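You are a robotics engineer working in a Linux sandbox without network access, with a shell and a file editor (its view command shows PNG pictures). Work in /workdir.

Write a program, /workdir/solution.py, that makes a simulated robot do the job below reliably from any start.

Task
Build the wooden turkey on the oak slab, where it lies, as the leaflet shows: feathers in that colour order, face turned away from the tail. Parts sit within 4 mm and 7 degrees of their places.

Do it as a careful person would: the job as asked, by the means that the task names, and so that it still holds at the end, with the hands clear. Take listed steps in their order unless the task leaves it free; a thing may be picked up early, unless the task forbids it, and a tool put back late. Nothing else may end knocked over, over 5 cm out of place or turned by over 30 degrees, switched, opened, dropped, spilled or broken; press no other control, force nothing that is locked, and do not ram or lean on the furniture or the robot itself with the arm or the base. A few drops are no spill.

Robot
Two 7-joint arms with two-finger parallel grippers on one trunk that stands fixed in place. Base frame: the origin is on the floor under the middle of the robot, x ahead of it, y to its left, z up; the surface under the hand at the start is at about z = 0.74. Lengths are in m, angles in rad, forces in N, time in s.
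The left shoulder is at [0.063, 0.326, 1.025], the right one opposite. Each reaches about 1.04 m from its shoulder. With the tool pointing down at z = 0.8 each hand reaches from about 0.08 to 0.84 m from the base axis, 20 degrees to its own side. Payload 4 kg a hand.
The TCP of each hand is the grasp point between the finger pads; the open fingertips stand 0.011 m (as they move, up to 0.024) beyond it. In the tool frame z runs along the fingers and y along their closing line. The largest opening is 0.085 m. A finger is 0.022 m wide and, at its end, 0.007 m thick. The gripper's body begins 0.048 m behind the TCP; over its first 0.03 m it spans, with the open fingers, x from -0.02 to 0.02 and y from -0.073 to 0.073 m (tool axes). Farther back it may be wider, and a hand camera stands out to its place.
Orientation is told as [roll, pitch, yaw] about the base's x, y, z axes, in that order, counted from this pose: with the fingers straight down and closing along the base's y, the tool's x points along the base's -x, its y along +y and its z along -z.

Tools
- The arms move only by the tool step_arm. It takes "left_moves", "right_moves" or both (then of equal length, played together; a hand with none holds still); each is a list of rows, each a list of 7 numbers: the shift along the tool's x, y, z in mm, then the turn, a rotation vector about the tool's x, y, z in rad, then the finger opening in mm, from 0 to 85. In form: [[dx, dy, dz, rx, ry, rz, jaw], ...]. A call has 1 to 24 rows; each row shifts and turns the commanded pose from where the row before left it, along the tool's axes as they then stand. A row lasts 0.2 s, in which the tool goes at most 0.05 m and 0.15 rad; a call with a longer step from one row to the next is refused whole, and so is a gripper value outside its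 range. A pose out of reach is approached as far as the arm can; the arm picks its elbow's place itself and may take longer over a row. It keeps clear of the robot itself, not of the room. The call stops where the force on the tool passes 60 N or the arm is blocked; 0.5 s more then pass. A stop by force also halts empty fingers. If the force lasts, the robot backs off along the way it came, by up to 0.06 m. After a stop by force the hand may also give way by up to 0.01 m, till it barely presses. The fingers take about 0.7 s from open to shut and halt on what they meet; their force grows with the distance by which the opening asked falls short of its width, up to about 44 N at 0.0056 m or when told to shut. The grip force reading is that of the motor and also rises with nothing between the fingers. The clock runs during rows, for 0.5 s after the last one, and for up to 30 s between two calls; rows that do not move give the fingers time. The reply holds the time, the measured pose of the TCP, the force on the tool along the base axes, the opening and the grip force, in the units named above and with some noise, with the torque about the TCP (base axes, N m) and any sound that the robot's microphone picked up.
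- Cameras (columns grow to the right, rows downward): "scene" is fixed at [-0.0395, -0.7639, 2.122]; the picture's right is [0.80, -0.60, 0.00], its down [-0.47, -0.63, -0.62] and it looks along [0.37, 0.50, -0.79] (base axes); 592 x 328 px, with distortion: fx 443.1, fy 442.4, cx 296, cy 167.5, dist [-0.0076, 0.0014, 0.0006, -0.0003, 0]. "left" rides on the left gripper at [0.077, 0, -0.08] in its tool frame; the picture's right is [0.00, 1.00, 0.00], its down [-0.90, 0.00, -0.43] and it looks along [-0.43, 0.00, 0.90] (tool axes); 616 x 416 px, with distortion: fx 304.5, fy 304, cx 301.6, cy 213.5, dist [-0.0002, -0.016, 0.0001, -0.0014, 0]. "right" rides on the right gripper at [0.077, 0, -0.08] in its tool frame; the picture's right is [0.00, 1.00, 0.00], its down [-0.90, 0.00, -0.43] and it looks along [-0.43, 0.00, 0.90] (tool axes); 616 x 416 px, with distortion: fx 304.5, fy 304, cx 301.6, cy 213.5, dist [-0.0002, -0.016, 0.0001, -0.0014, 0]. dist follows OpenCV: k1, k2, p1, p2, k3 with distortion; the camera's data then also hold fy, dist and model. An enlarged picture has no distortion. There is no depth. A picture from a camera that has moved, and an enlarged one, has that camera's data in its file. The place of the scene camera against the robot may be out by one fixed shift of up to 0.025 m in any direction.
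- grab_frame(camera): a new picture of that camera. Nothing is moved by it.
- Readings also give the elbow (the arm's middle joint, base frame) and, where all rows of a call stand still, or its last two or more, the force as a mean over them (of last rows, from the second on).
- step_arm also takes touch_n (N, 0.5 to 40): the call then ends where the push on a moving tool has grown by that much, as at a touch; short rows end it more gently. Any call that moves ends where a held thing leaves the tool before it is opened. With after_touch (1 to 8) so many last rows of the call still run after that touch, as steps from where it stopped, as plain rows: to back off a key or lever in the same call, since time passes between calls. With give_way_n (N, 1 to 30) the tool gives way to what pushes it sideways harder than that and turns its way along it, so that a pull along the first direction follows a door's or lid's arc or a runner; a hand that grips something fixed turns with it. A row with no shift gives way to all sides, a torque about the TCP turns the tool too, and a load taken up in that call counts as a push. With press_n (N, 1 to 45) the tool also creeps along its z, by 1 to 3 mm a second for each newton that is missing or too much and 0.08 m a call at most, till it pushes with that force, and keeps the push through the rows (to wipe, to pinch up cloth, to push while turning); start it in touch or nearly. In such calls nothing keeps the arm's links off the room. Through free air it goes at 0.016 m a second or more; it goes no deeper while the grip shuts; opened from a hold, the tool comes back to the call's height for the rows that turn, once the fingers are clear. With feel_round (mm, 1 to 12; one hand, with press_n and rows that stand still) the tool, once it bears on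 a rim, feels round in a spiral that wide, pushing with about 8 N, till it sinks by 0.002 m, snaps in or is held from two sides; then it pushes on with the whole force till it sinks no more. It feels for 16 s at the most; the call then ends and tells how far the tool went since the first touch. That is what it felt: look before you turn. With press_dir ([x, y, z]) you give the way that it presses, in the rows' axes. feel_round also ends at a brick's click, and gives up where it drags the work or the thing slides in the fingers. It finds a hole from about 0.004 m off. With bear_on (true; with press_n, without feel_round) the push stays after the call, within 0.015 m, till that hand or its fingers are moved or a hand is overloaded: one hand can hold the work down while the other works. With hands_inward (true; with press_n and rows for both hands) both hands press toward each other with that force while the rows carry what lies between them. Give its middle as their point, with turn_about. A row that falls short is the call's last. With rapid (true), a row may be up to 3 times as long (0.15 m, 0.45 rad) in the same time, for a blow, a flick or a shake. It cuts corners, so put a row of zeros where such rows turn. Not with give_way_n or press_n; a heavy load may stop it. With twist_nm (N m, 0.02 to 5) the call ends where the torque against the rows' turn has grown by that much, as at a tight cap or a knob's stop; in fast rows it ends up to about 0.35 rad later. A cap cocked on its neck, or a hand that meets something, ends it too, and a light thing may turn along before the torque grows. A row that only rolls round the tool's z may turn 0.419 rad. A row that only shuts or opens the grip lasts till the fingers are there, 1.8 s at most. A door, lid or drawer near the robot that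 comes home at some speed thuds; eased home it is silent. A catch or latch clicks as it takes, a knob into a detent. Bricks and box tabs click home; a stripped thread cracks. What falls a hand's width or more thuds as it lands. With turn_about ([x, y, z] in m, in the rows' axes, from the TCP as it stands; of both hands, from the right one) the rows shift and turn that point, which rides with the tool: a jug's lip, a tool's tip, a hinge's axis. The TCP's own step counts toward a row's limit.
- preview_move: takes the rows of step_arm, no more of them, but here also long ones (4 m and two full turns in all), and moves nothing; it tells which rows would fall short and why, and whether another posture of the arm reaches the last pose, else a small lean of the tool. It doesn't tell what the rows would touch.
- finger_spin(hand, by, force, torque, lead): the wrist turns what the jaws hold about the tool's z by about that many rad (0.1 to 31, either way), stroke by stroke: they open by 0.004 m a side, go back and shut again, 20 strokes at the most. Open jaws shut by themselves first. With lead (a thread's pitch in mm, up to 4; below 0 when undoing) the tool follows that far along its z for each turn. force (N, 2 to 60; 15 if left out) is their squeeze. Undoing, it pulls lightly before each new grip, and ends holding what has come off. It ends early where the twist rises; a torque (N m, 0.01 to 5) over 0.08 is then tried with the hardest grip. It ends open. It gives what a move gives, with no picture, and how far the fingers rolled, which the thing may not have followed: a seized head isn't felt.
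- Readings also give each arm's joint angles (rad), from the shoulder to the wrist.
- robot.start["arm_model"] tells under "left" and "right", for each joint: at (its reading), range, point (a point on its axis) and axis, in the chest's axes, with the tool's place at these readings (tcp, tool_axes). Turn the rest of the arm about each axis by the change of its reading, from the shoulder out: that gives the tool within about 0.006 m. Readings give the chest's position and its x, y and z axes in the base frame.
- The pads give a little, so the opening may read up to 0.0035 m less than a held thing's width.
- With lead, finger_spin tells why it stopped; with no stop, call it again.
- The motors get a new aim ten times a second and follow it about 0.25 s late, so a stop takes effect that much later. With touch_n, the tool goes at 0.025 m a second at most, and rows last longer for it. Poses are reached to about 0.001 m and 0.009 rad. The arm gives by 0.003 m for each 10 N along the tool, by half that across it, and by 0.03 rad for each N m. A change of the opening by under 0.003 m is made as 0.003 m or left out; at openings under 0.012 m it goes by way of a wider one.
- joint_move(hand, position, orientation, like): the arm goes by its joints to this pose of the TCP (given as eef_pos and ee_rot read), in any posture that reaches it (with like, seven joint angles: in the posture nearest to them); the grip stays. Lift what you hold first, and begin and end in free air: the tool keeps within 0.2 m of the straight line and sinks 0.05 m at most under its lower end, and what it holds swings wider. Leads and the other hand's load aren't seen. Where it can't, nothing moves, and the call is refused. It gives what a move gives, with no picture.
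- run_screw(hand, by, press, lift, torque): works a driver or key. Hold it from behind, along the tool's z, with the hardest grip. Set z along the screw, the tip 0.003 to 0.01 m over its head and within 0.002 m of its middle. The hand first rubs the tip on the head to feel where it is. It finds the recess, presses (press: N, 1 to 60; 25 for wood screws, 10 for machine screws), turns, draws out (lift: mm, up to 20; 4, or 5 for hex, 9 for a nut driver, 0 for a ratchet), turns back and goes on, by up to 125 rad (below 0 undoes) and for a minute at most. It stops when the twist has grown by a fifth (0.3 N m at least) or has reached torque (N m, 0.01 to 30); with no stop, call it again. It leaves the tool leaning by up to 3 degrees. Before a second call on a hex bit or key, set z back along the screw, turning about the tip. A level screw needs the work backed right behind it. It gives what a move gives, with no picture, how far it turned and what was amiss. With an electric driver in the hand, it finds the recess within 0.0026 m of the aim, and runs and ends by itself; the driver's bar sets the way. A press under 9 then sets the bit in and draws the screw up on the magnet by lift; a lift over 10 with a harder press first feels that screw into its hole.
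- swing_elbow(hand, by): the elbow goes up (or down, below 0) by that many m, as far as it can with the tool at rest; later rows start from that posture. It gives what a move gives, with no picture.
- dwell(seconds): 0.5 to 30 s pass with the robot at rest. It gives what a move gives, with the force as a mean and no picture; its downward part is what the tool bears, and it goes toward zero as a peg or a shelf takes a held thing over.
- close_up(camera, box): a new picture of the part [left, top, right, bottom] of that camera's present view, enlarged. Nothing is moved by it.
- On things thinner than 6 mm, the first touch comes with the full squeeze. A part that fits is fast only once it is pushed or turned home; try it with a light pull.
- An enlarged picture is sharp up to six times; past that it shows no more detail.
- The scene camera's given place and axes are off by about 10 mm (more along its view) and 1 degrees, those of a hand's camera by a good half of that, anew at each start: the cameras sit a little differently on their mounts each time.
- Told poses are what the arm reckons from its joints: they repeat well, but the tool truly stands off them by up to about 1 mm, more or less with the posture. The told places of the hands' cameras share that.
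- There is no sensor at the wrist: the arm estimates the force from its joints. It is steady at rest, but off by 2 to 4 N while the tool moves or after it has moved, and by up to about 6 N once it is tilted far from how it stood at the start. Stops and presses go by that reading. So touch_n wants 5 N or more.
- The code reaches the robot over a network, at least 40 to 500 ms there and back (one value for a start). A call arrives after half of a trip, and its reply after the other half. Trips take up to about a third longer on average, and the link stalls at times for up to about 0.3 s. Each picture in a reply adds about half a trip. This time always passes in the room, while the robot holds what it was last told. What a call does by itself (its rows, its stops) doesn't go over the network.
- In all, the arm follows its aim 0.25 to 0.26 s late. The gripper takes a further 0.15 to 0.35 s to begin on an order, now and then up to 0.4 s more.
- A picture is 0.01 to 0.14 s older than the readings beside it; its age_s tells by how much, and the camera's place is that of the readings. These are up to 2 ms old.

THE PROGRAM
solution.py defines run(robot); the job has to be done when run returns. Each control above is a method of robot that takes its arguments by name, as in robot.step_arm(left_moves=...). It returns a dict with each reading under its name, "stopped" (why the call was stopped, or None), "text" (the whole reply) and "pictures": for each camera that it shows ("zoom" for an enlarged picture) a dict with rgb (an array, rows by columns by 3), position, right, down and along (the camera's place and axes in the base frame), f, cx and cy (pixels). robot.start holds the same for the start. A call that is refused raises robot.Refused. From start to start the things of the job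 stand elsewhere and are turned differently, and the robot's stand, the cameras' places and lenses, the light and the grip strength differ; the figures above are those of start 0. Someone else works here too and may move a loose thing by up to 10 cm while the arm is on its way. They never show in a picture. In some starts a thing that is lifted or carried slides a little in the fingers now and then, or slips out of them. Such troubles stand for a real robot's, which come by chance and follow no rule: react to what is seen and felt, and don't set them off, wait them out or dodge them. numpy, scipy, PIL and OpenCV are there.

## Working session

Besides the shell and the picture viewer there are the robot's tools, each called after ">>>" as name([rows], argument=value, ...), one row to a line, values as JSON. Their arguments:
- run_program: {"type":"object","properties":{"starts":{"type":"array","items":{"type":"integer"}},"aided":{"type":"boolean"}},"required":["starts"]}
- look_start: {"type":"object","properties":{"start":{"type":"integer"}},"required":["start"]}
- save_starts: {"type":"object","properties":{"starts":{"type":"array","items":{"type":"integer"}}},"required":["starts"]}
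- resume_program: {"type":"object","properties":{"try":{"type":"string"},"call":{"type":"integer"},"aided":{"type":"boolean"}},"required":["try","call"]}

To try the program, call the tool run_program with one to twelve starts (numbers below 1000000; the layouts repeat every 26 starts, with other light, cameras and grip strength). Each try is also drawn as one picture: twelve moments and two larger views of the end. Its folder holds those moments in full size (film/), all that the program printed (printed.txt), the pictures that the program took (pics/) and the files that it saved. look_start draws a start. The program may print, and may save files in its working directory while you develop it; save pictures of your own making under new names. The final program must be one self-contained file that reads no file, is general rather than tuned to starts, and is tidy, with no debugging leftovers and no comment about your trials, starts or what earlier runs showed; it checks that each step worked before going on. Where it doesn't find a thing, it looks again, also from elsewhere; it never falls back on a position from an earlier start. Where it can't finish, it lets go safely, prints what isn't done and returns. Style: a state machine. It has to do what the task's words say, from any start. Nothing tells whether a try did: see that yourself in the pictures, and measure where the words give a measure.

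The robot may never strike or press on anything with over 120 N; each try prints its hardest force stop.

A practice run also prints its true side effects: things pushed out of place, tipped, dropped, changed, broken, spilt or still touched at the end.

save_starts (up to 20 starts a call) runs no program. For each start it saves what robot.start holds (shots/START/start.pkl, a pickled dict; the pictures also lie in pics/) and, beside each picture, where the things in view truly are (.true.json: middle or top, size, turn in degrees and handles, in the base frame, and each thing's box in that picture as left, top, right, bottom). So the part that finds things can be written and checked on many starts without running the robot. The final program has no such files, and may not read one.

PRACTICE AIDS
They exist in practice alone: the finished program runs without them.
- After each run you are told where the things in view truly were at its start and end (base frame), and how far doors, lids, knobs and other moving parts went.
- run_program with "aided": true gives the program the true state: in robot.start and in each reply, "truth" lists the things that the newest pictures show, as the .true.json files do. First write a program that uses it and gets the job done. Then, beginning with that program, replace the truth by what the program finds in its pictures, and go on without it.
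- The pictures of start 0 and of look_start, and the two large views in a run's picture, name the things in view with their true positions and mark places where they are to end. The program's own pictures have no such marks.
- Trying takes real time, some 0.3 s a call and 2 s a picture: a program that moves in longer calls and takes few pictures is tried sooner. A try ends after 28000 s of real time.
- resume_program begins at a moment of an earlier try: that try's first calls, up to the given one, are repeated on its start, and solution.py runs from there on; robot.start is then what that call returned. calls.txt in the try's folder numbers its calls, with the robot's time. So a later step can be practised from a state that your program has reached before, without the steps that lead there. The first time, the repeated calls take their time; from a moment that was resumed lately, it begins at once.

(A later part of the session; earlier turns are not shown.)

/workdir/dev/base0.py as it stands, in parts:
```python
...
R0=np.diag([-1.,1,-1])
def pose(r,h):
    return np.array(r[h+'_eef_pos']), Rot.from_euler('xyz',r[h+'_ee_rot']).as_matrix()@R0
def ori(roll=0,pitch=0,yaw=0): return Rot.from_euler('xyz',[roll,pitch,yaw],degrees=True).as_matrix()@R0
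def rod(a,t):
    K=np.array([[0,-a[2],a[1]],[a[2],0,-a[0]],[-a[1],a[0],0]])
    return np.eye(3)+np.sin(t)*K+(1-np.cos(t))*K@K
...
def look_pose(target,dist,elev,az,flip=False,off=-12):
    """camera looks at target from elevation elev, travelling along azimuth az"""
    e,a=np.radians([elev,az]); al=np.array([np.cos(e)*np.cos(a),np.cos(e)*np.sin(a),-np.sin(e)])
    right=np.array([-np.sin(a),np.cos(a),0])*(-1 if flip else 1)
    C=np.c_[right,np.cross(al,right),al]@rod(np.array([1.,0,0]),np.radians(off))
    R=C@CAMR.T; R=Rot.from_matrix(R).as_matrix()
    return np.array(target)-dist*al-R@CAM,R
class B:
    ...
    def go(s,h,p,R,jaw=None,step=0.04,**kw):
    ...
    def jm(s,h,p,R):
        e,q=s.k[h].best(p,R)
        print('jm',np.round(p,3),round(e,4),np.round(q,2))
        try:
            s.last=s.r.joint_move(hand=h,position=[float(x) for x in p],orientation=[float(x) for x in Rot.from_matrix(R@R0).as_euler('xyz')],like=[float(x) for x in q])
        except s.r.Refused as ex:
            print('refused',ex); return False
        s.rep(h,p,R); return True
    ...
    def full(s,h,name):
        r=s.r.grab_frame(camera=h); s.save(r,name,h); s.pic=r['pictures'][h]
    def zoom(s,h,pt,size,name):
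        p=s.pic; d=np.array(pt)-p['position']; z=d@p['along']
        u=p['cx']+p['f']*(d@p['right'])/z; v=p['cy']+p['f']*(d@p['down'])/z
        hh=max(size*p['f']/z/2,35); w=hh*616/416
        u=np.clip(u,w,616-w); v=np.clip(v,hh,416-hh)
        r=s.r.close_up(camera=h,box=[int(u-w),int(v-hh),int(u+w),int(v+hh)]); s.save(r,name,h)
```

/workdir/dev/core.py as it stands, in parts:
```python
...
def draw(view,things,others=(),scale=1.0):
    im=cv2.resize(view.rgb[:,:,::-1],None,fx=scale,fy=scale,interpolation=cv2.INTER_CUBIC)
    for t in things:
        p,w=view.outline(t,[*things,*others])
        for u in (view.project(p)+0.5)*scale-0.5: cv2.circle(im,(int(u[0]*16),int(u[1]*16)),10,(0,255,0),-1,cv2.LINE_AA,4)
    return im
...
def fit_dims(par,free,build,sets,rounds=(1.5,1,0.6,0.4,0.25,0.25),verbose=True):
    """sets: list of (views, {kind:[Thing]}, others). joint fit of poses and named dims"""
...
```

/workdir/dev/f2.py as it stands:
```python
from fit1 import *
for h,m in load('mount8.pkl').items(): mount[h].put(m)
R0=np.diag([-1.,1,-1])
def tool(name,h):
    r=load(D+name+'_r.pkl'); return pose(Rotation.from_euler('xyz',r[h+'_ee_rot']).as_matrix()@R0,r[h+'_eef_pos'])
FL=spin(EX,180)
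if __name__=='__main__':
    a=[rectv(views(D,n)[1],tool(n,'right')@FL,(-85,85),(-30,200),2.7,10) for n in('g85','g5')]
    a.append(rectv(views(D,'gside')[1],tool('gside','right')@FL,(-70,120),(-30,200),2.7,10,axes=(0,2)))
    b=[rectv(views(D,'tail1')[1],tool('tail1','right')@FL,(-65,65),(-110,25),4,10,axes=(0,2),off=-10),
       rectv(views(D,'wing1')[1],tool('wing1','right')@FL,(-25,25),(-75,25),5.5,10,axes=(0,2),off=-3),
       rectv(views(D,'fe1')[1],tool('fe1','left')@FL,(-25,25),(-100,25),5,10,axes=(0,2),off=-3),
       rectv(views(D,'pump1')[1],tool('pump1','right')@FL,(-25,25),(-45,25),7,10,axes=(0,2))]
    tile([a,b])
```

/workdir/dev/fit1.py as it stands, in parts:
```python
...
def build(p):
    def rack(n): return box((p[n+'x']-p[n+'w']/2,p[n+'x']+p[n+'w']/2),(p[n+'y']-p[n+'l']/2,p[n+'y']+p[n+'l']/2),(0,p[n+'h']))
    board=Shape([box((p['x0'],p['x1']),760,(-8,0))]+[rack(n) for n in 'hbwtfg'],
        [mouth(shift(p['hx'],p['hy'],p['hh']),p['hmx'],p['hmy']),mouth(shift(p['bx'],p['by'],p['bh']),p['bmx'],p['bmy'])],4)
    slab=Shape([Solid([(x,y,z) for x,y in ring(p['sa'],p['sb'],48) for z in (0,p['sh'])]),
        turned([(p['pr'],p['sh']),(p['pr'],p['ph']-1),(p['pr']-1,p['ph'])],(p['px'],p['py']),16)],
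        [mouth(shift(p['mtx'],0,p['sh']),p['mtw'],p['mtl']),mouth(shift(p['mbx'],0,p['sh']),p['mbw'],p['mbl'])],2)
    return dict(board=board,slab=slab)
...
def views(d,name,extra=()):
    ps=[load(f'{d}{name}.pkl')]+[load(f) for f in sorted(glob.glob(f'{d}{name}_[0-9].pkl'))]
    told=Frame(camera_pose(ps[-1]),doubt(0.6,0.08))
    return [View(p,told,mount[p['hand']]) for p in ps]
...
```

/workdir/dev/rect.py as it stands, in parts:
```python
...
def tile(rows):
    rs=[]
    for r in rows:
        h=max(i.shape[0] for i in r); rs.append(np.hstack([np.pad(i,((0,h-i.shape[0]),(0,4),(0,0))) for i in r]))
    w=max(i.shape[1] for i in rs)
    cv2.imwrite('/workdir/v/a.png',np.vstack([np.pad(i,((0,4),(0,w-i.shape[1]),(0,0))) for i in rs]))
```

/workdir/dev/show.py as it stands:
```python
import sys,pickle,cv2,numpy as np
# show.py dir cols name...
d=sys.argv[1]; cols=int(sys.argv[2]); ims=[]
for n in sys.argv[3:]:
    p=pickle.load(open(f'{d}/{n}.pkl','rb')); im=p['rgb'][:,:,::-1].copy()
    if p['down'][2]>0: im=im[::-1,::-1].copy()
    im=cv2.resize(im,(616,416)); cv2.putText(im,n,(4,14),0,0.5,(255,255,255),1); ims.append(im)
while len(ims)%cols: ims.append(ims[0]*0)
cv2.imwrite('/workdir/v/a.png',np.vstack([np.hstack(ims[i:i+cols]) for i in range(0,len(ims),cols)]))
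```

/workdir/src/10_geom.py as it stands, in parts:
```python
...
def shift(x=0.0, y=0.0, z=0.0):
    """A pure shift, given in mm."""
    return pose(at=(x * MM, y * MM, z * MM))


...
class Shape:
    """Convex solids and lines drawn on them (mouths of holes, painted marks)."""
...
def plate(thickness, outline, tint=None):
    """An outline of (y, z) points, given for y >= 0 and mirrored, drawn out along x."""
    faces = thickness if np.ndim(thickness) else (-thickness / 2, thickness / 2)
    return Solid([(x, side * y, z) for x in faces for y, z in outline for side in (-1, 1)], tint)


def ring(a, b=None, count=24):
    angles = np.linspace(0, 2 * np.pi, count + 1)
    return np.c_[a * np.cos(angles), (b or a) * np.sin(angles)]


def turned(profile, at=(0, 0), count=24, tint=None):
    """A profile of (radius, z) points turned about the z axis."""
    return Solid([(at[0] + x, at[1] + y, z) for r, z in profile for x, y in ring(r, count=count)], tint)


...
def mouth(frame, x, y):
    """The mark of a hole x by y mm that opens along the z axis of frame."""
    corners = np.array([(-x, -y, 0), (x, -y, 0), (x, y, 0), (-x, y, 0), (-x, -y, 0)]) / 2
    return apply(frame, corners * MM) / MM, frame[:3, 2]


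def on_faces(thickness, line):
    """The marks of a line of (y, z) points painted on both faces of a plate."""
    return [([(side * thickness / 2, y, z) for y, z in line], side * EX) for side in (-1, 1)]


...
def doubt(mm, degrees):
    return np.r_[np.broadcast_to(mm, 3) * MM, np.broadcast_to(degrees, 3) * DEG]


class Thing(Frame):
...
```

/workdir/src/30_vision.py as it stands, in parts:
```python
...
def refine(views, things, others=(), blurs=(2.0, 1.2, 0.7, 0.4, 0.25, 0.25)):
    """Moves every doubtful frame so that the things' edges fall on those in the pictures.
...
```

View /workdir/v/a.png

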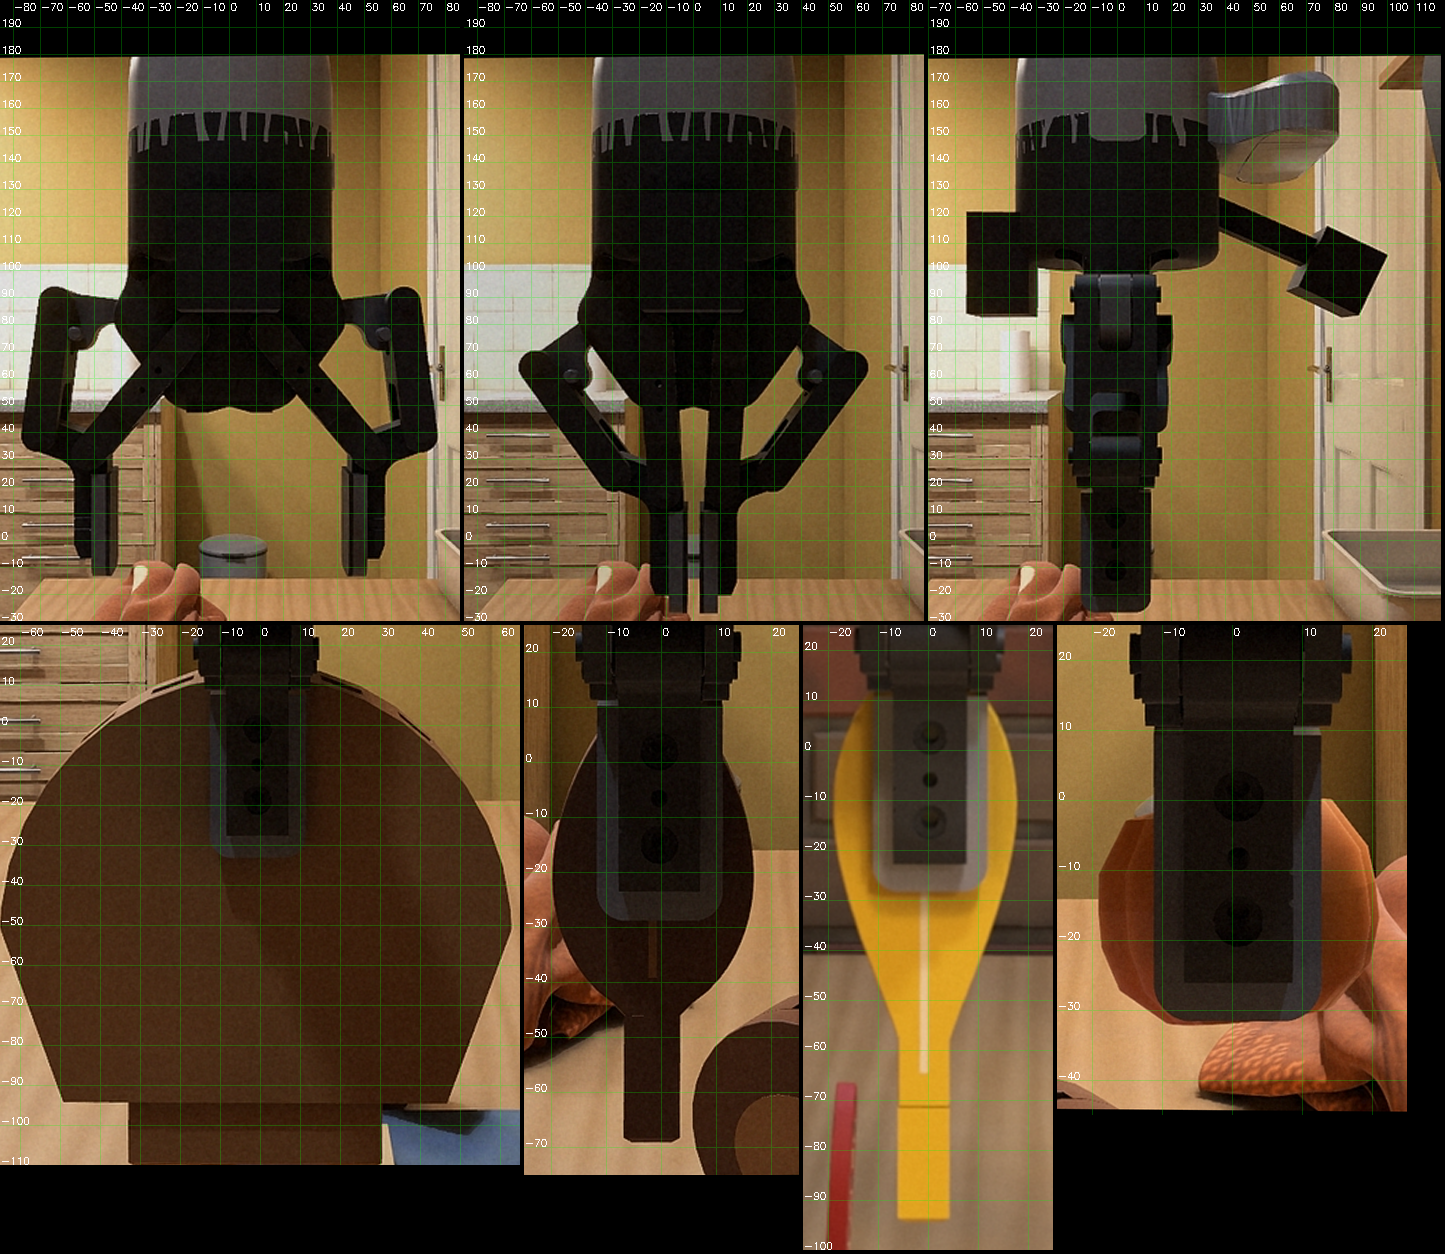

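```bash
cd /workdir; grep -E "^right t (12[0-9]|13[0-9]|31[0-9]|32[0-2])\." runs/006_start8/printed.txt | cut -c1-75; grep -n -A22 "^time_s: 1[34]" runs/006_start8/printed.txt | grep -v -E "left|chest|elbow|joint" | cut -c1-420; cd dev; cat > look3.py <<'E'
def run(robot):
    b=B(robot); T={t['name']:np.array(t['centre']) for t in robot.start['truth']}
    S=T['oak slab']*[1,1,0]
    up=lambda z:np.array([0,0,z])
    def snap(h,name,zooms):
        b.full(h,name)
        pickle.dump({k:v for k,v in b.last.items() if k!='pictures'},open(name+'_r.pkl','wb'))
        for i,(pt,sz) in enumerate(zooms): b.zoom(h,pt,sz,f'{name}_{i}')
    def grip(h,j):
        b.jaw[h]=j; b.last=robot.step_arm(**{h+'_moves':[[0,0,0,0,0,0,j]]}); print('grip',b.last[h+'_opening'],b.last[h+'_grip_force'])
    def spin(h,a):
        p,R=pose(b.last,h); b.go(h,p,R@rod(np.array([0,0,1.]),np.radians(a)))
    P=np.array([0.5,-0.08,1.0])
    p,R=look_pose(P,0.28,12,-90); b.jm('left',p,R)
    g=T['turkey hat'].copy(); g[2]=0.777; R=ori(0,-15,0)@R0@ori(0,0,60)
    b.go('right',np.array([0.62,-0.1,0.97]),ori(0,0,90),jaw=45); b.go('right',g+[-0.02,0,0.1],R); b.go('right',g,R); grip('right',0); b.go('right',g+[-0.02,0,0.1],R)
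    b.go('right',P,ori(0,0,90)); snap('left','hat0',[(P+up(-0.015),0.06)]); spin('right',90); snap('left','hat1',[(P+up(-0.015),0.06)])
    b.go('right',P,ori(75,0,0)@R0@ori(0,0,90)); snap('left','hatU',[(P,0.06)])
    b.go('right',g+[-0.02,0,0.1],R); b.go('right',g+up(0.001),R); grip('right',45); b.go('right',g+[-0.05,0,0.15],R)
    hd=T['turkey head']; R=ori(0,0,115); ax=np.array([np.cos(np.radians(-65)),np.sin(np.radians(-65)),0])
    g=hd-0.018*ax; g[2]=0.7745
    b.go('right',g+up(0.12),R,jaw=40); b.go('right',g,R); grip('right',0); b.go('right',g+up(0.14),R)
    b.go('right',P,ori(0,0,90)); snap('left','head0',[(P+up(-0.015),0.08)]); b.full('right','headown')
    spin('right',90); snap('left','head1',[(P+[0.015,0,-0.015],0.08)])
    b.go('right',P,ori(75,0,0)@R0@ori(0,0,180)); snap('left','headU',[(P+[0.015,0,0],0.08)])
    b.go('right',P,ori(0,0,180)); b.go('right',P,ori(0,0,225)); b.go('right',P,ori(0,0,270)); snap('left','head2',[(P+up(-0.015),0.08)])
    # hand-over: head axis points +y
    P,Q=pose(b.last,'right')
    z=np.array([0,-np.cos(0.35),-np.sin(0.35)]); y=np.array([-1.,0,0]); L=np.c_[np.cross(y,z),y,z]
    if L[2,0]<0: L=L*[-1,-1,1]
    c=P+[0,0.028,-0.008]
    b.go('left',c-0.09*z,L,jaw=60)
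    for d in (0.05,0.03,0.018):
        b.go('left',c-d*z,L)
    b.full('left','ho_l'); b.full('right','ho_r')
    grip('left',0); print(b.last['left_force'],b.last['right_force']); grip('right',35); print(b.last['text'][-300:])
    b.go('right',P+up(0.07),Q); b.full('left','ho2_l');  b.full('right','ho2_r')
    b.go('right',P+[0,-0.15,0.08],Q)
    b.go('left',np.array([0.55,0.1,1.0]),ori(0,0,-90))
    def raw(rows,**kw):
        p0,R=pose(b.last,'left'); t0=b.last['time_s']
        b.last=robot.step_arm(left_moves=[[*r,0,0,0,0] for r in rows],**kw); p,Q=pose(b.last,'left')
        print(rows,kw,'moved',np.round(R.T@(p-p0)*1000,1),np.round(np.degrees(Rot.from_matrix(R.T@Q).as_rotvec()),2),round(b.last['time_s']-t0,1),b.last['left_force'])
    for r in ([0,0,0],[0,0,0],[0,0,0],[0.3,0,0],[0.3,0,0],[0.3,0,0],[-0.3,0,0],[-0.3,0,0],[-0.3,0,0],[0,0.5,0],[0,0.5,0],[0,-0.5,0],[0,-0.5,0],[1,0,0],[0,0,0],[-1,0,0],[0,0,0],[0,0,5],[0,0,0],[0,0,5],[0,0,0],[0,0,-5],[0,0,0]): raw([r])
    raw([[0,0,2]]*5); raw([[0,0,0]]*3); raw([[0,0,2]]*5,touch_n=6); raw([[0,0,0]]*3)
E
cat base0.py look3.py > ../solution.py
```

```text
right t 120.8 err [ 0.  -0.2 -0.1] [-0.    0.   -0.09] q [0.309, 0.529, -0.
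right t 125.8 err [0.3 0.5 0.3] [ 0.11 -0.34  0.13] q [0.541, 0.499, 0.044,
right t 127.4 err [ 0.7 -0.2 -1.2] [0.   0.   0.13] q [0.511, 0.942, 0.063,
right t 128.3 err [-0.9 -0.2  0.5] [ 0.    0.4  -0.39] q [0.511, 0.951, 0.0
right t 129.2 err [ 0.4 -0.3  0.3] [ 0.   -0.11  0.13] q [0.513, 0.946, 0.0
right t 131.1 err [ 0.1 -0.2  5.5] [-0.17 -0.11  0.07] q [0.504, 0.963, 0.0
right t 313.9 err [0.3 0.4 0.3] [-0.06  0.11 -0.62] q [0.822, 0.525, 0.52, 
right t 318.9 err [0.8 0.6 0.3] [0.11 0.   0.13] q [0.379, 0.822, 0.836, 1.
right t 320.1 err [-0.6 -0.4 -0.1] [0.11 0.   0.18] q [0.389, 0.942, 0.794,
right t 321.0 err [-0.5  0.1 -0.2] [-0.    0.11  0.18] q [0.387, 0.951, 0.7
right t 322.3 err [ 0.4 -0.9 17. ] [ 0.    0.11 -0.27] q [0.384, 0.955, 0.7
42:time_s: 131.1
51-right_eef_pos: [0.6301, -0.0252, 0.8635]
52-right_ee_rot: [-0.002, 0.003, 1.572]
53-right_force: [0.7, -2.7, 1.6]
54-right_torque: [0.31, 0.19, 0.11]
55-right_opening: 0.0201
56-right_grip_force: 40.7
62-stopped in row 1 (right hand): the force on the tool changed by as much as was asked; the commanded pose now lies on the row's line, as far along as the tool got
63:time_s: 148.3
73-right_eef_pos: [0.6301, -0.0277, 0.8639]
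74-right_ee_rot: [-0.005, -0.017, 1.526]
75-right_force: [-0.5, 10.6, 8.0]
76-right_mean force: [-0.24, -1.63, 7.72]
77-right_torque: [0.19, 0.25, 0.48]
78-right_opening: 0.0204
79-right_grip_force: 40.3
83-the right tool went since the first touch: [-0.0001, -0.0027, 0.0]
```

>>> run_program(starts=[8], aided=true)

```text
start 8: the program ran to its end; ended at 107 s after 80 calls; force stops 0; side effects: none; picture: runs/007_start8/film.png
truly, at the start (base frame, m): tail holder middle [0.75, -0.285, 0.807], turned -90.0 degrees; red feather middle [0.533, 0.265, 0.804], turned -90.0 degrees; orange feather middle [0.653, 0.145, 0.804], turned -90.0 degrees; yellow feather middle [0.533, 0.205, 0.804], turned -90.0 degrees; green feather middle [0.653, 0.265, 0.804], turned -90.0 degrees; yellow feather middle [0.653, 0.325, 0.804], turned -90.0 degrees; orange feather middle [0.533, 0.145, 0.804], turned -90.0 degrees; red feather middle [0.653, 0.205, 0.804], turned -90.0 degrees; turkey body middle [0.553, -0.421, 0.788], turned 32.0 degrees; turkey wing middle [0.645, -0.26, 0.789], turned -90.0 degrees; turkey wing middle [0.645, -0.325, 0.789], turned -90.0 degrees; turkey head middle [0.635, -0.199, 0.758], turned 25.0 degrees; turkey hat middle [0.714, 0.001, 0.762], turned 175.0 degrees; wooden pumpkin middle [0.748, -0.065, 0.768], turned 10.0 degrees; oak slab middle [0.59, -0.025, 0.771], turned -90.0 degrees; turkey board middle [0.635, -0.025, 0.753], turned -90.0 degrees
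truly, at the end (base frame, m): tail holder middle [0.75, -0.285, 0.807], turned -90.0 degrees; red feather middle [0.533, 0.265, 0.804], turned -90.0 degrees; yellow feather middle [0.533, 0.205, 0.804], turned -90.0 degrees; green feather middle [0.653, 0.265, 0.804], turned -90.0 degrees; yellow feather middle [0.653, 0.325, 0.804], turned -90.0 degrees; orange feather middle [0.533, 0.145, 0.804], turned -90.0 degrees; turkey body middle [0.553, -0.421, 0.788], turned 32.0 degrees; turkey wing middle [0.645, -0.26, 0.789], turned -90.0 degrees; turkey wing middle [0.645, -0.325, 0.789], turned -90.0 degrees; turkey head middle [0.635, -0.199, 0.758], turned 25.0 degrees; turkey hat middle [0.714, 0.001, 0.762], turned 175.0 degrees; wooden pumpkin middle [0.748, -0.065, 0.768], turned 10.0 degrees; oak slab middle [0.59, -0.025, 0.771], turned -90.0 degrees; turkey board middle [0.635, -0.025, 0.753], turned -90.0 degrees; turkey leaflet middle [0.913, -0.038, 0.873], turned -91.0 degrees
618, 1.312, 0.834, 1.782, 0.632] F [1.4, -0.5, 0.6] op 0.0347 None []
left t 80.6 err [-17.5 -29.4  -1.7] [-0.77 22.78 34.35] q [0.026, 1.25, -1.785, 0.794, 1.066, 2.051, 3.058] F [0.7, -1.7, -0.2] op 0.0 None ['left hand out of reach, approached as far as the arm can: row 1 (row 1: joint 6, 7 at its end (1 is at the shoulder); short by 0.003 m and 0.07 rad)']
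[[0, 0, 0]] {} moved [-0.2 -0.2  0.1] [0. 0. 0.] 0.8 [0.7, -1.7, -0.2]
[[0, 0, 0]] {} moved [0. 0. 0.] [0. 0. 0.] 0.9 [0.7, -1.7, -0.1]
[[0, 0, 0]] {} moved [0. 0. 0.] [0. 0. 0.] 0.9 [0.8, -1.7, -0.2]
[[0.3, 0, 0]] {} moved [ 0.1 -0.1  0. ] [0. 0. 0.] 0.9 [0.7, -1.7, -0.1]
[[0.3, 0, 0]] {} moved [-0.1  0.1 -0. ] [0. 0. 0.] 0.8 [0.7, -1.8, -0.1]
[[0.3, 0, 0]] {} moved [ 1.2 -0.2 -0. ] [-0.11  0.    0.  ] 0.9 [1.3, -1.1, -0.3]
[[-0.3, 0, 0]] {} moved [-0.1 -0.1  0. ] [ 0.11 -0.   -0.  ] 0.9 [1.2, -1.3, -0.2]
[[-0.3, 0, 0]] {} moved [-0.9 -0.6  0.4] [0. 0. 0.] 0.9 [1.0, -0.9, -0.3]
[[-0.3, 0, 0]] {} moved [ 0.1  0.1 -0. ] [0. 0. 0.] 0.8 [1.0, -0.9, -0.3]
[[0, 0.5, 0]] {} moved [-0.8  1.   0.7] [0. 0. 0.] 0.9 [0.9, -1.1, -0.2]
[[0, 0.5, 0]] {} moved [ 0.1  0.  -0.1] [0. 0. 0.] 0.9 [1.0, -1.1, -0.1]
[[0, -0.5, 0]] {} moved [0. 0. 0.] [0. 0. 0.] 0.8 [0.9, -1.1, -0.2]
[[0, -0.5, 0]] {} moved [ 0.8 -0.9 -0.6] [-0.11  0.    0.  ] 0.9 [0.7, -1.1, -0.1]
[[1, 0, 0]] {} moved [ 0.9  0.7 -0.4] [ 0.11 -0.   -0.  ] 0.9 [1.2, -1.2, -0.5]
[[0, 0, 0]] {} moved [-0.2 -0.1  0. ] [0. 0. 0.] 0.9 [1.2, -1.3, -0.5]
[[-1, 0, 0]] {} moved [-1.  -0.6  0.2] [0. 0. 0.] 0.8 [1.0, -0.6, -0.4]
[[0, 0, 0]] {} moved [ 0.  -0.  -0.1] [0. 0. 0.] 0.9 [1.1, -0.6, -0.4]
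[[0, 0, 5]] {} moved [-0.3  0.6  6.1] [-0.1  -0.04 -0.11] 0.9 [1.6, -1.0, 0.1]
[[0, 0, 0]] {} moved [ 0.  -0.  -0.1] [0.1  0.04 0.11] 0.9 [1.6, -0.9, 0.1]
[[0, 0, 5]] {} moved [ 0.6 -0.1  4.7] [-0.11  0.    0.  ] 0.8 [1.3, -1.0, -0.3]
[[0, 0, 0]] {} moved [-0.   0.  -0.2] [ 0.11 -0.   -0.  ] 0.9 [1.1, -1.1, -0.4]
[[0, 0, -5]] {} moved [-0.6 -0.3 -4.9] [0. 0. 0.] 0.9 [0.6, -1.6, -0.4]
[[0, 0, 0]] {} moved [ 0.1  0.  -0.1] [0. 0. 0.] 0.9 [0.5, -1.6, -0.4]
[[0, 0, 2], [0, 0, 2], [0, 0, 2], [0, 0, 2], [0, 0, 2]] {} moved [ 0.1  0.4 10.2] [0. 0. 0.] 1.6 [1.0, -2.1, -1.2]
[[0, 0, 0], [0, 0, 0], [0, 0, 0]] {} moved [ 0.1 -0.1 -0.1] [0. 0. 0.] 1.3 [1.0, -2.1, -1.1]
[[0, 0, 2], [0, 0, 2], [0, 0, 2], [0, 0, 2], [0, 0, 2]] {'touch_n': 6} moved [ 0.5  0.5 10.2] [0. 0. 0.] 1.7 [1.1, -2.3, -0.5]
[[0, 0, 0], [0, 0, 0], [0, 0, 0]] {} moved [-0.2 -0.1 -0.3] [0. 0. 0.] 1.3 [1.1, -2.4, -0.5]
```

```bash
cd /workdir; grep -E "^(left|right) t|grip|refus" runs/007_start8/printed.txt | tail -n 22 | sed 's/q \[[^]]*\]//' | cut -c1-250;  python3 dev/show.py runs/007_start8 3 hat0_0 hat1_0 hatU_0 head1_0 headU_0 head2_0 ho_l ho_r ho2_r
```

```text
grip 0.0452 0.0
right t 34.8 err [ 12.8  -7.  -34.4] [ 3.93 -0.52 -0.05]  F [-0.1, -1.4, 1.7] op 0.0452 None ['right hand out of reach, approached as far as the arm can: row 1 (row 1: joint 7 at its end (1 is at the shoulder); short by 0.01 m and 0.017 rad)']
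right t 36.2 err [ 49.1 176.5  -1.7] [ 10.92 -12.5  -55.25]  F [0.4, -1.3, 1.2] op 0.0401 None ['right hand out of reach, approached as far as the arm can: row 1 (row 1: joint 7 at its end (1 is at the shoulder); short by 0.023 m and 0.122 rad)']
right t 37.1 err [ 49.3 175.3 117.1] [ 10.92 -12.5  -55.25]  F [-0.3, -0.5, 1.0] op 0.0401 None ['right hand out of reach, approached as far as the arm can: row 1 (row 1: joint 7 at its end (1 is at the shoulder); short by 0.026 m and 0.122 rad)']
grip 0.0 32.4
right t 39.4 err [ 49.3 175.4 -22.9] [ 10.97 -12.39 -54.79]  F [-0.8, -0.3, 0.8] op 0.0 None ['right hand out of reach, approached as far as the arm can: row 1 (row 1: joint 7 at its end (1 is at the shoulder); short by 0.023 m and 0.122 rad)']
right t 40.3 err [ 173.3   70.6 -106.5] [  7.81 -14.08 -29.96]  F [0.0, 0.3, 1.1] op 0.0 None ['right hand out of reach, approached as far as the arm can: row 1 (row 1: joint 7 at its end (1 is at the shoulder); short by 0.033 m and 0.087 rad)']
right t 44.4 err [ 0.7 -0.4 -0.4] [0.09 0.36 0.26]  F [-1.6, 0.5, 0.9] op 0.0 None []
right t 50.3 err [-1.1  1.   0.1] [ 0.11 -0.17 -0.02]  F [-1.1, 1.8, 0.1] op 0.0 None []
right t 53.9 err [ 0.9  0.3 -0.1] [-0.4   0.   -0.09]  F [1.3, -1.0, 0.6] op 0.0 None []
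right t 56.0 err [-0.5  0.   0.3] [ 0.16 -0.16  0.18]  F [1.1, -2.3, 0.0] op 0.0 None []
right t 58.0 err [ 0.   0.1 -0.2] [-0.17  0.   -0.18]  F [-0.2, 0.9, 2.1] op 0.0 None []
left t 64.9 err [ 0.   0.2 -0.2] [0.05 0.08 0.37]  F [0.6, 2.0, -0.6] op 0.0605 None []
left t 66.0 err [-0.1 -0.1 -0.3] [-0.07  0.24 -0.18]  F [1.9, 2.8, -0.7] op 0.0605 None []
left t 66.9 err [ 0.7  0.3 -0.3] [ 0.04 -0.28 -0.15]  F [1.9, 2.1, -1.8] op 0.0605 None []
left t 67.7 err [-0.7  0.1  0.8] [-0.07 -0.27 -0.27]  F [0.5, 2.5, -0.6] op 0.0605 None []
grip 0.0 29.5
grip 0.0347 0.1
right_grip_force: 0.1
right t 72.5 err [ 0.8 -0.5 -0.4] [-0.   -0.   -0.11]  F [-0.1, 0.2, 1.7] op 0.0347 None []
right t 74.6 err [-0.4 -0.6  0.4] [ 0.06 -0.   -0.11]  F [1.4, -0.5, 0.6] op 0.0347 None []
left t 80.6 err [-17.5 -29.4  -1.7] [-0.77 22.78 34.35]  F [0.7, -1.7, -0.2] op 0.0 None ['left hand out of reach, approached as far as the arm can: row 1 (row 1: joint 6, 7 at its end (1 is at the shoulder); short by 0.003 m and 0.07 rad)']
```

View /workdir/v/a.png

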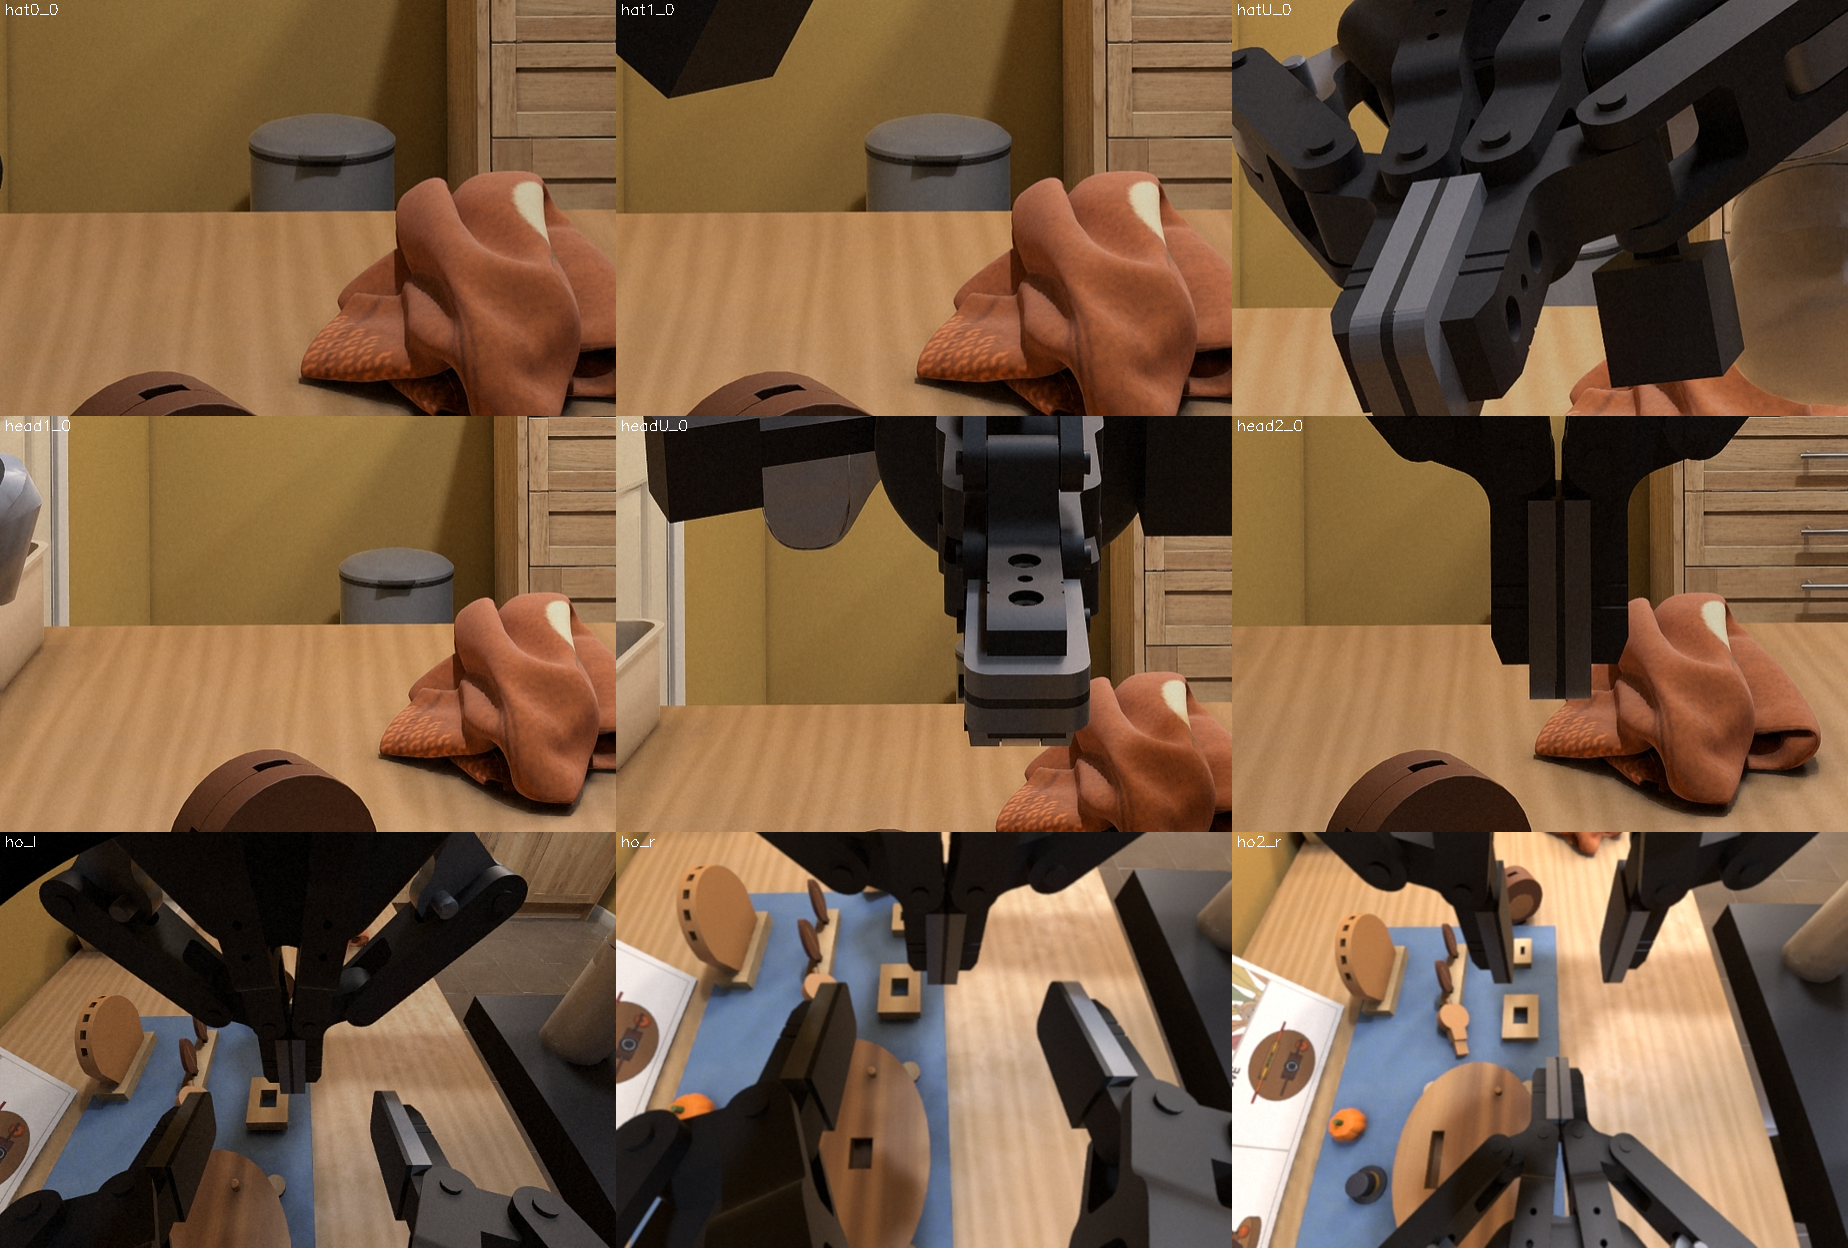

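```bash
cd /workdir/dev; cat > fit2.py <<'E'
from f2 import *
FZ=[36,50,60,68,75,82,89,96,102,107,110]; WZ=[22,27,32,38,44,50,56,62,68,74,79]
P=dict(tr=60,tc=57,ts=45,tl=17,tt=20,tw=60,tn=14,ta=20,tsl=10.8,tsw=6.8,
  fw=10,fl=22,ft=6,fv0=29,fv1=101,fvw=1.6,wv0=29,wv1=72,wtop=82,ftop=112,
  br=43,bc=53,bl=17,bt=36,bw=26,bn=20,ba=60,bpr=23,bpz=44,bsl=16.8,
  hr=20.5,hc=54,ht=16,hl=17,hw=16,hn=6,hn0=9,hn1=11,hpr=4,hph=86,htop=73,
  ar=20,ab=3,ac0=13,ac1=12,ah=28,aband=8,
  p0=11,p1=17,p2=20,p3=18,p4=12,ph=30,ps=2.7)
P.update({f'f{z}':w for z,w in zip(FZ,[5,10.3,14,16.3,17.5,18,17.5,15.3,12,7.5,3.5])})
P.update({f'w{z}':w for z,w in zip(WZ,[5,10.5,14.3,16.8,18,18,17,15,12.3,8,3.5])})
def slot(c,r,a,x,y): return mouth(shift(z=c)@spin(EX,a)@shift(z=np.sqrt(r*r-y*y/4)),x,y)
def build2(p):
    o={}
    o['tail']=Shape([plate(p['tt'],arc(p['tr'],p['tc'],90,18)+[(p['ts'],p['tl'])]),box(p['tn'],p['tw'],(0,p['tl']))],[slot(p['tc'],p['tr'],k*p['ta'],p['tsw'],p['tsl']) for k in range(-3,4)])
    vein=lambda a,b:on_faces(p['ft'],[(-p['fvw']/2,a),(-p['fvw']/2,b),(p['fvw']/2,b),(p['fvw']/2,a)])
    o['feather']=Shape([plate(p['ft'],[(p[f'f{z}'],z) for z in FZ]+[(0,p['ftop'])]),box(p['ft'],p['fw'],(0,36))],vein(p['fv0'],p['fv1']))
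    o['wing']=Shape([plate(p['ft'],[(p[f'w{z}'],z) for z in WZ]+[(0,p['wtop'])]),box(p['ft'],p['fw'],(0,22))],vein(p['wv0'],p['wv1']))
    end=np.degrees(np.arccos((p['bl']-p['bc'])/p['br']))
    o['body']=Shape([plate(p['bt'],arc(p['br'],p['bc'],end,24)),box(p['bn'],p['bw'],(0,p['bl']))],
        [slot(p['bc'],p['br'],0,6.8,p['bsl'])]+[slot(p['bc'],p['br'],s*p['ba'],6.8,10.8) for s in(-1,1)]+on_faces(p['bt'],ring(p['bpr'])+(0,p['bpz'])))
    a=arc(p['hr'],p['hc'],180,16); a=[(y,min(z,p['htop'])) for y,z in a]
    o['head']=Shape([plate(p['ht'],a),plate(p['ht'],[(p['hn0'],p['hl']),(p['hn1'],39)]),box(p['hn'],p['hw'],(0,p['hl'])),turned([(p['hpr'],72),(p['hpr'],p['hph']-1),(p['hpr']-1,p['hph'])],count=16)])
    o['hat']=Shape([turned([(p['ar'],0),(p['ar'],p['ab'])],count=32),turned([(p['ac0'],p['ab']),(p['ac1'],p['ah'])],count=32)])
    o['pumpkin']=Shape([turned([(p['p0'],0),(p['p1'],5),(p['p2'],15),(p['p3'],25),(p['p4'],p['ph'])]),turned([(p['ps'],29),(p['ps']-0.5,40)],count=12)])
    return o
def fingers(T,w):
    tip=24
    return Thing(Shape([box(24,(w/2,w/2+14),(-15,tip+2)),box(24,(-w/2-14,-w/2),(-15,tip+2)),box(42,90,(-100,-13))]),T)
S=pose(at=(0.59,-0.025,0.748))
if __name__=='__main__':
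    sh=build2(P); sets=[]; ims=[]
    def add(V,th,others=(),blurs=(3,2,1.5,1,0.7)):
        T={k:[Thing(sh[k],w,doubt(3,3)) for w in l] for k,l in th.items()}
        al=[t for l in T.values() for t in l]
        refine(V,al,others,blurs); sets.append((V,T,others)); return al
    import fit1
    bp=dict(fit1.par); bp.update(hh=16,bh=18,wh=16,th=18,fh=16,gh=16); b=fit1.build(bp); board=Thing(b['board'],S); slab=Thing(b['slab'],S)
    def held(n,h,k,L,w,turn=90):
        T=tool(n,h); add(views(D,n)[1:],{k:[T@FL@spin(EZ,turn)@shift(z=-L)]},[fingers(T,w)])
    held('tail1','right','tail',101,20); held('tail0','right','tail',101,20); held('wing1','right','wing',65,6); held('fe1','left','feather',92,6); held('fe0','left','feather',92,6); held('pump1','right','pumpkin',29,40); held('pump0','right','pumpkin',29,40)
    V=views(D5,'tailA')[1:]+views(D5,'stands')
    refine(V,[board])
    hd=pose(at=(0.635,-0.199,0.7605))@spin(EZ,-64)@spin(EY,79)@shift(z=-43)
    add(V,dict(tail=[S@shift(160,-260,1)],wing=[S@shift(55,-235,0),S@shift(55,-300,0)],head=[hd]),[board,slab])
    V=views(D5,'feathA')[1:3]+views(D5,'feathB')[1:]; refine(V,[board])
    add(V,dict(feather=[S@shift(-55,y,0)@spin(EY,-2) for y in(170,230,290)]),[board])
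    add(sum([views(D5,'body'+c)[1:] for c in 'ABC'],[]),dict(body=[pose(rot(EZ,122),(0.553,-0.421,0.74))]),[board])
    V=views(D5,'slabB')[1:]+views(D,'cL1')+views(D,'cL2')+views(D,'cR3'); refine(V,[slab])
    add(V,dict(hat=[pose(at=(0.714,0.001,0.748))],pumpkin=[pose(at=(0.748,-0.065,0.748))]),[slab])
    fit_dims(P,[k for k in P if k not in('tr','br','ftop','fl')],build2,sets,rounds=(1.5,1.2,1,0.7,0.5,0.3,0.25,0.25))
    pickle.dump(P,open('P.pkl','wb'))
    dr=lambda s,v:draw(sets[s][0][v],[t for l in sets[s][1].values() for t in l],sets[s][2])
    tile([[dr(0,0),dr(2,0),dr(3,0)],[dr(7,2),dr(7,6),dr(9,1)],[dr(9,2),dr(10,2),dr(10,3)]])
    for s in sets[7:]:
        for k,l in s[1].items():
            for t in l: print(k,tw(inv(S)@t.pose))
E
python3 fit2.py
```

```text
rms px 0.49 firm 0.81
tc=56.54(0.29)  ts=45.19(0.11)  tl=16.43(0.23)  tt=20.27(0.10)  tw=60.25(0.24)  tn=13.40(0.70)  ta=20.24(0.10)  tsl=10.70(0.16)  tsw=6.76(0.07)  fw=9.91(0.06)  ft=5.62(0.07)  fv0=29.00(1.50)  fv1=99.99(0.30)  fvw=1.67(0.03)  wv0=29.00(1.50)  wv1=69.32(0.33)  wtop=81.19(0.29)  bc=51.92(0.17)  bl=15.78(0.19)  bt=35.87(0.06)  bw=25.86(0.27)  bn=20.26(0.29)  ba=65.02(0.20)  bpr=23.66(0.07)  bpz=45.18(0.20)  bsl=16.45(0.18)  hr=20.65(0.09)  hc=55.01(0.36)  ht=21.92(0.76)  hl=20.40(0.34)  hw=16.28(0.17)  hn=6.40(1.31)  hn0=9.00(0.10)  hn1=10.37(0.18)  hpr=3.12(0.06)  hph=84.74(0.42)  htop=72.95(0.40)  ar=21.05(0.06)  ab=3.82(0.20)  ac0=14.27(0.09)  ac1=12.37(0.05)  ah=27.49(0.21)  aband=8.00(1.50)  p0=12.59(0.18)  p1=17.65(0.10)  p2=19.68(0.07)  p3=16.80(0.09)  p4=14.77(0.07)  ph=27.85(0.09)  ps=3.46(0.05)  f36=4.93(0.14)  f50=10.32(0.13)  f60=13.94(0.13)  f68=16.13(0.12)  f75=17.51(0.12)  f82=18.04(0.10)  f89=17.47(0.09)  f96=15.44(0.10)  f102=12.13(0.12)  f107=8.31(0.20)  f110=2.65(1.50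)  w22=4.71(0.35)  w27=10.47(0.29)  w32=14.17(0.19)  w38=16.65(0.14)  w44=17.80(0.10)  w50=17.75(0.10)  w56=16.79(0.10)  w62=14.94(0.12)  w68=12.30(0.13)  w74=8.77(0.16)  w79=4.24(0.27)
tail [ 159.87 -260.29    0.93    0.03   -0.23    0.07]
wing [  54.16 -235.19    0.41   -0.04   -0.28   -0.26]
wing [  54.25 -300.68    0.51   -0.32   -0.54    0.1 ]
head [  28.2  -134.24    5.83   63.78   51.83  -32.85]
feather [-54.5  168.79  -0.2   -0.16  -2.4    0.54]
feather [-54.65 229.13  -0.09  -0.12  -2.38  -0.31]
feather [-54.5  289.46  -0.22  -0.07  -2.54  -0.41]
body [ -38.2  -396.33   -7.41   -0.12    0.13  121.85]
hat [123.47  25.97   0.19   0.33  -0.17   0.11]
pumpkin [157.53 -40.39   0.22  -0.28   0.01  -0.11]
```

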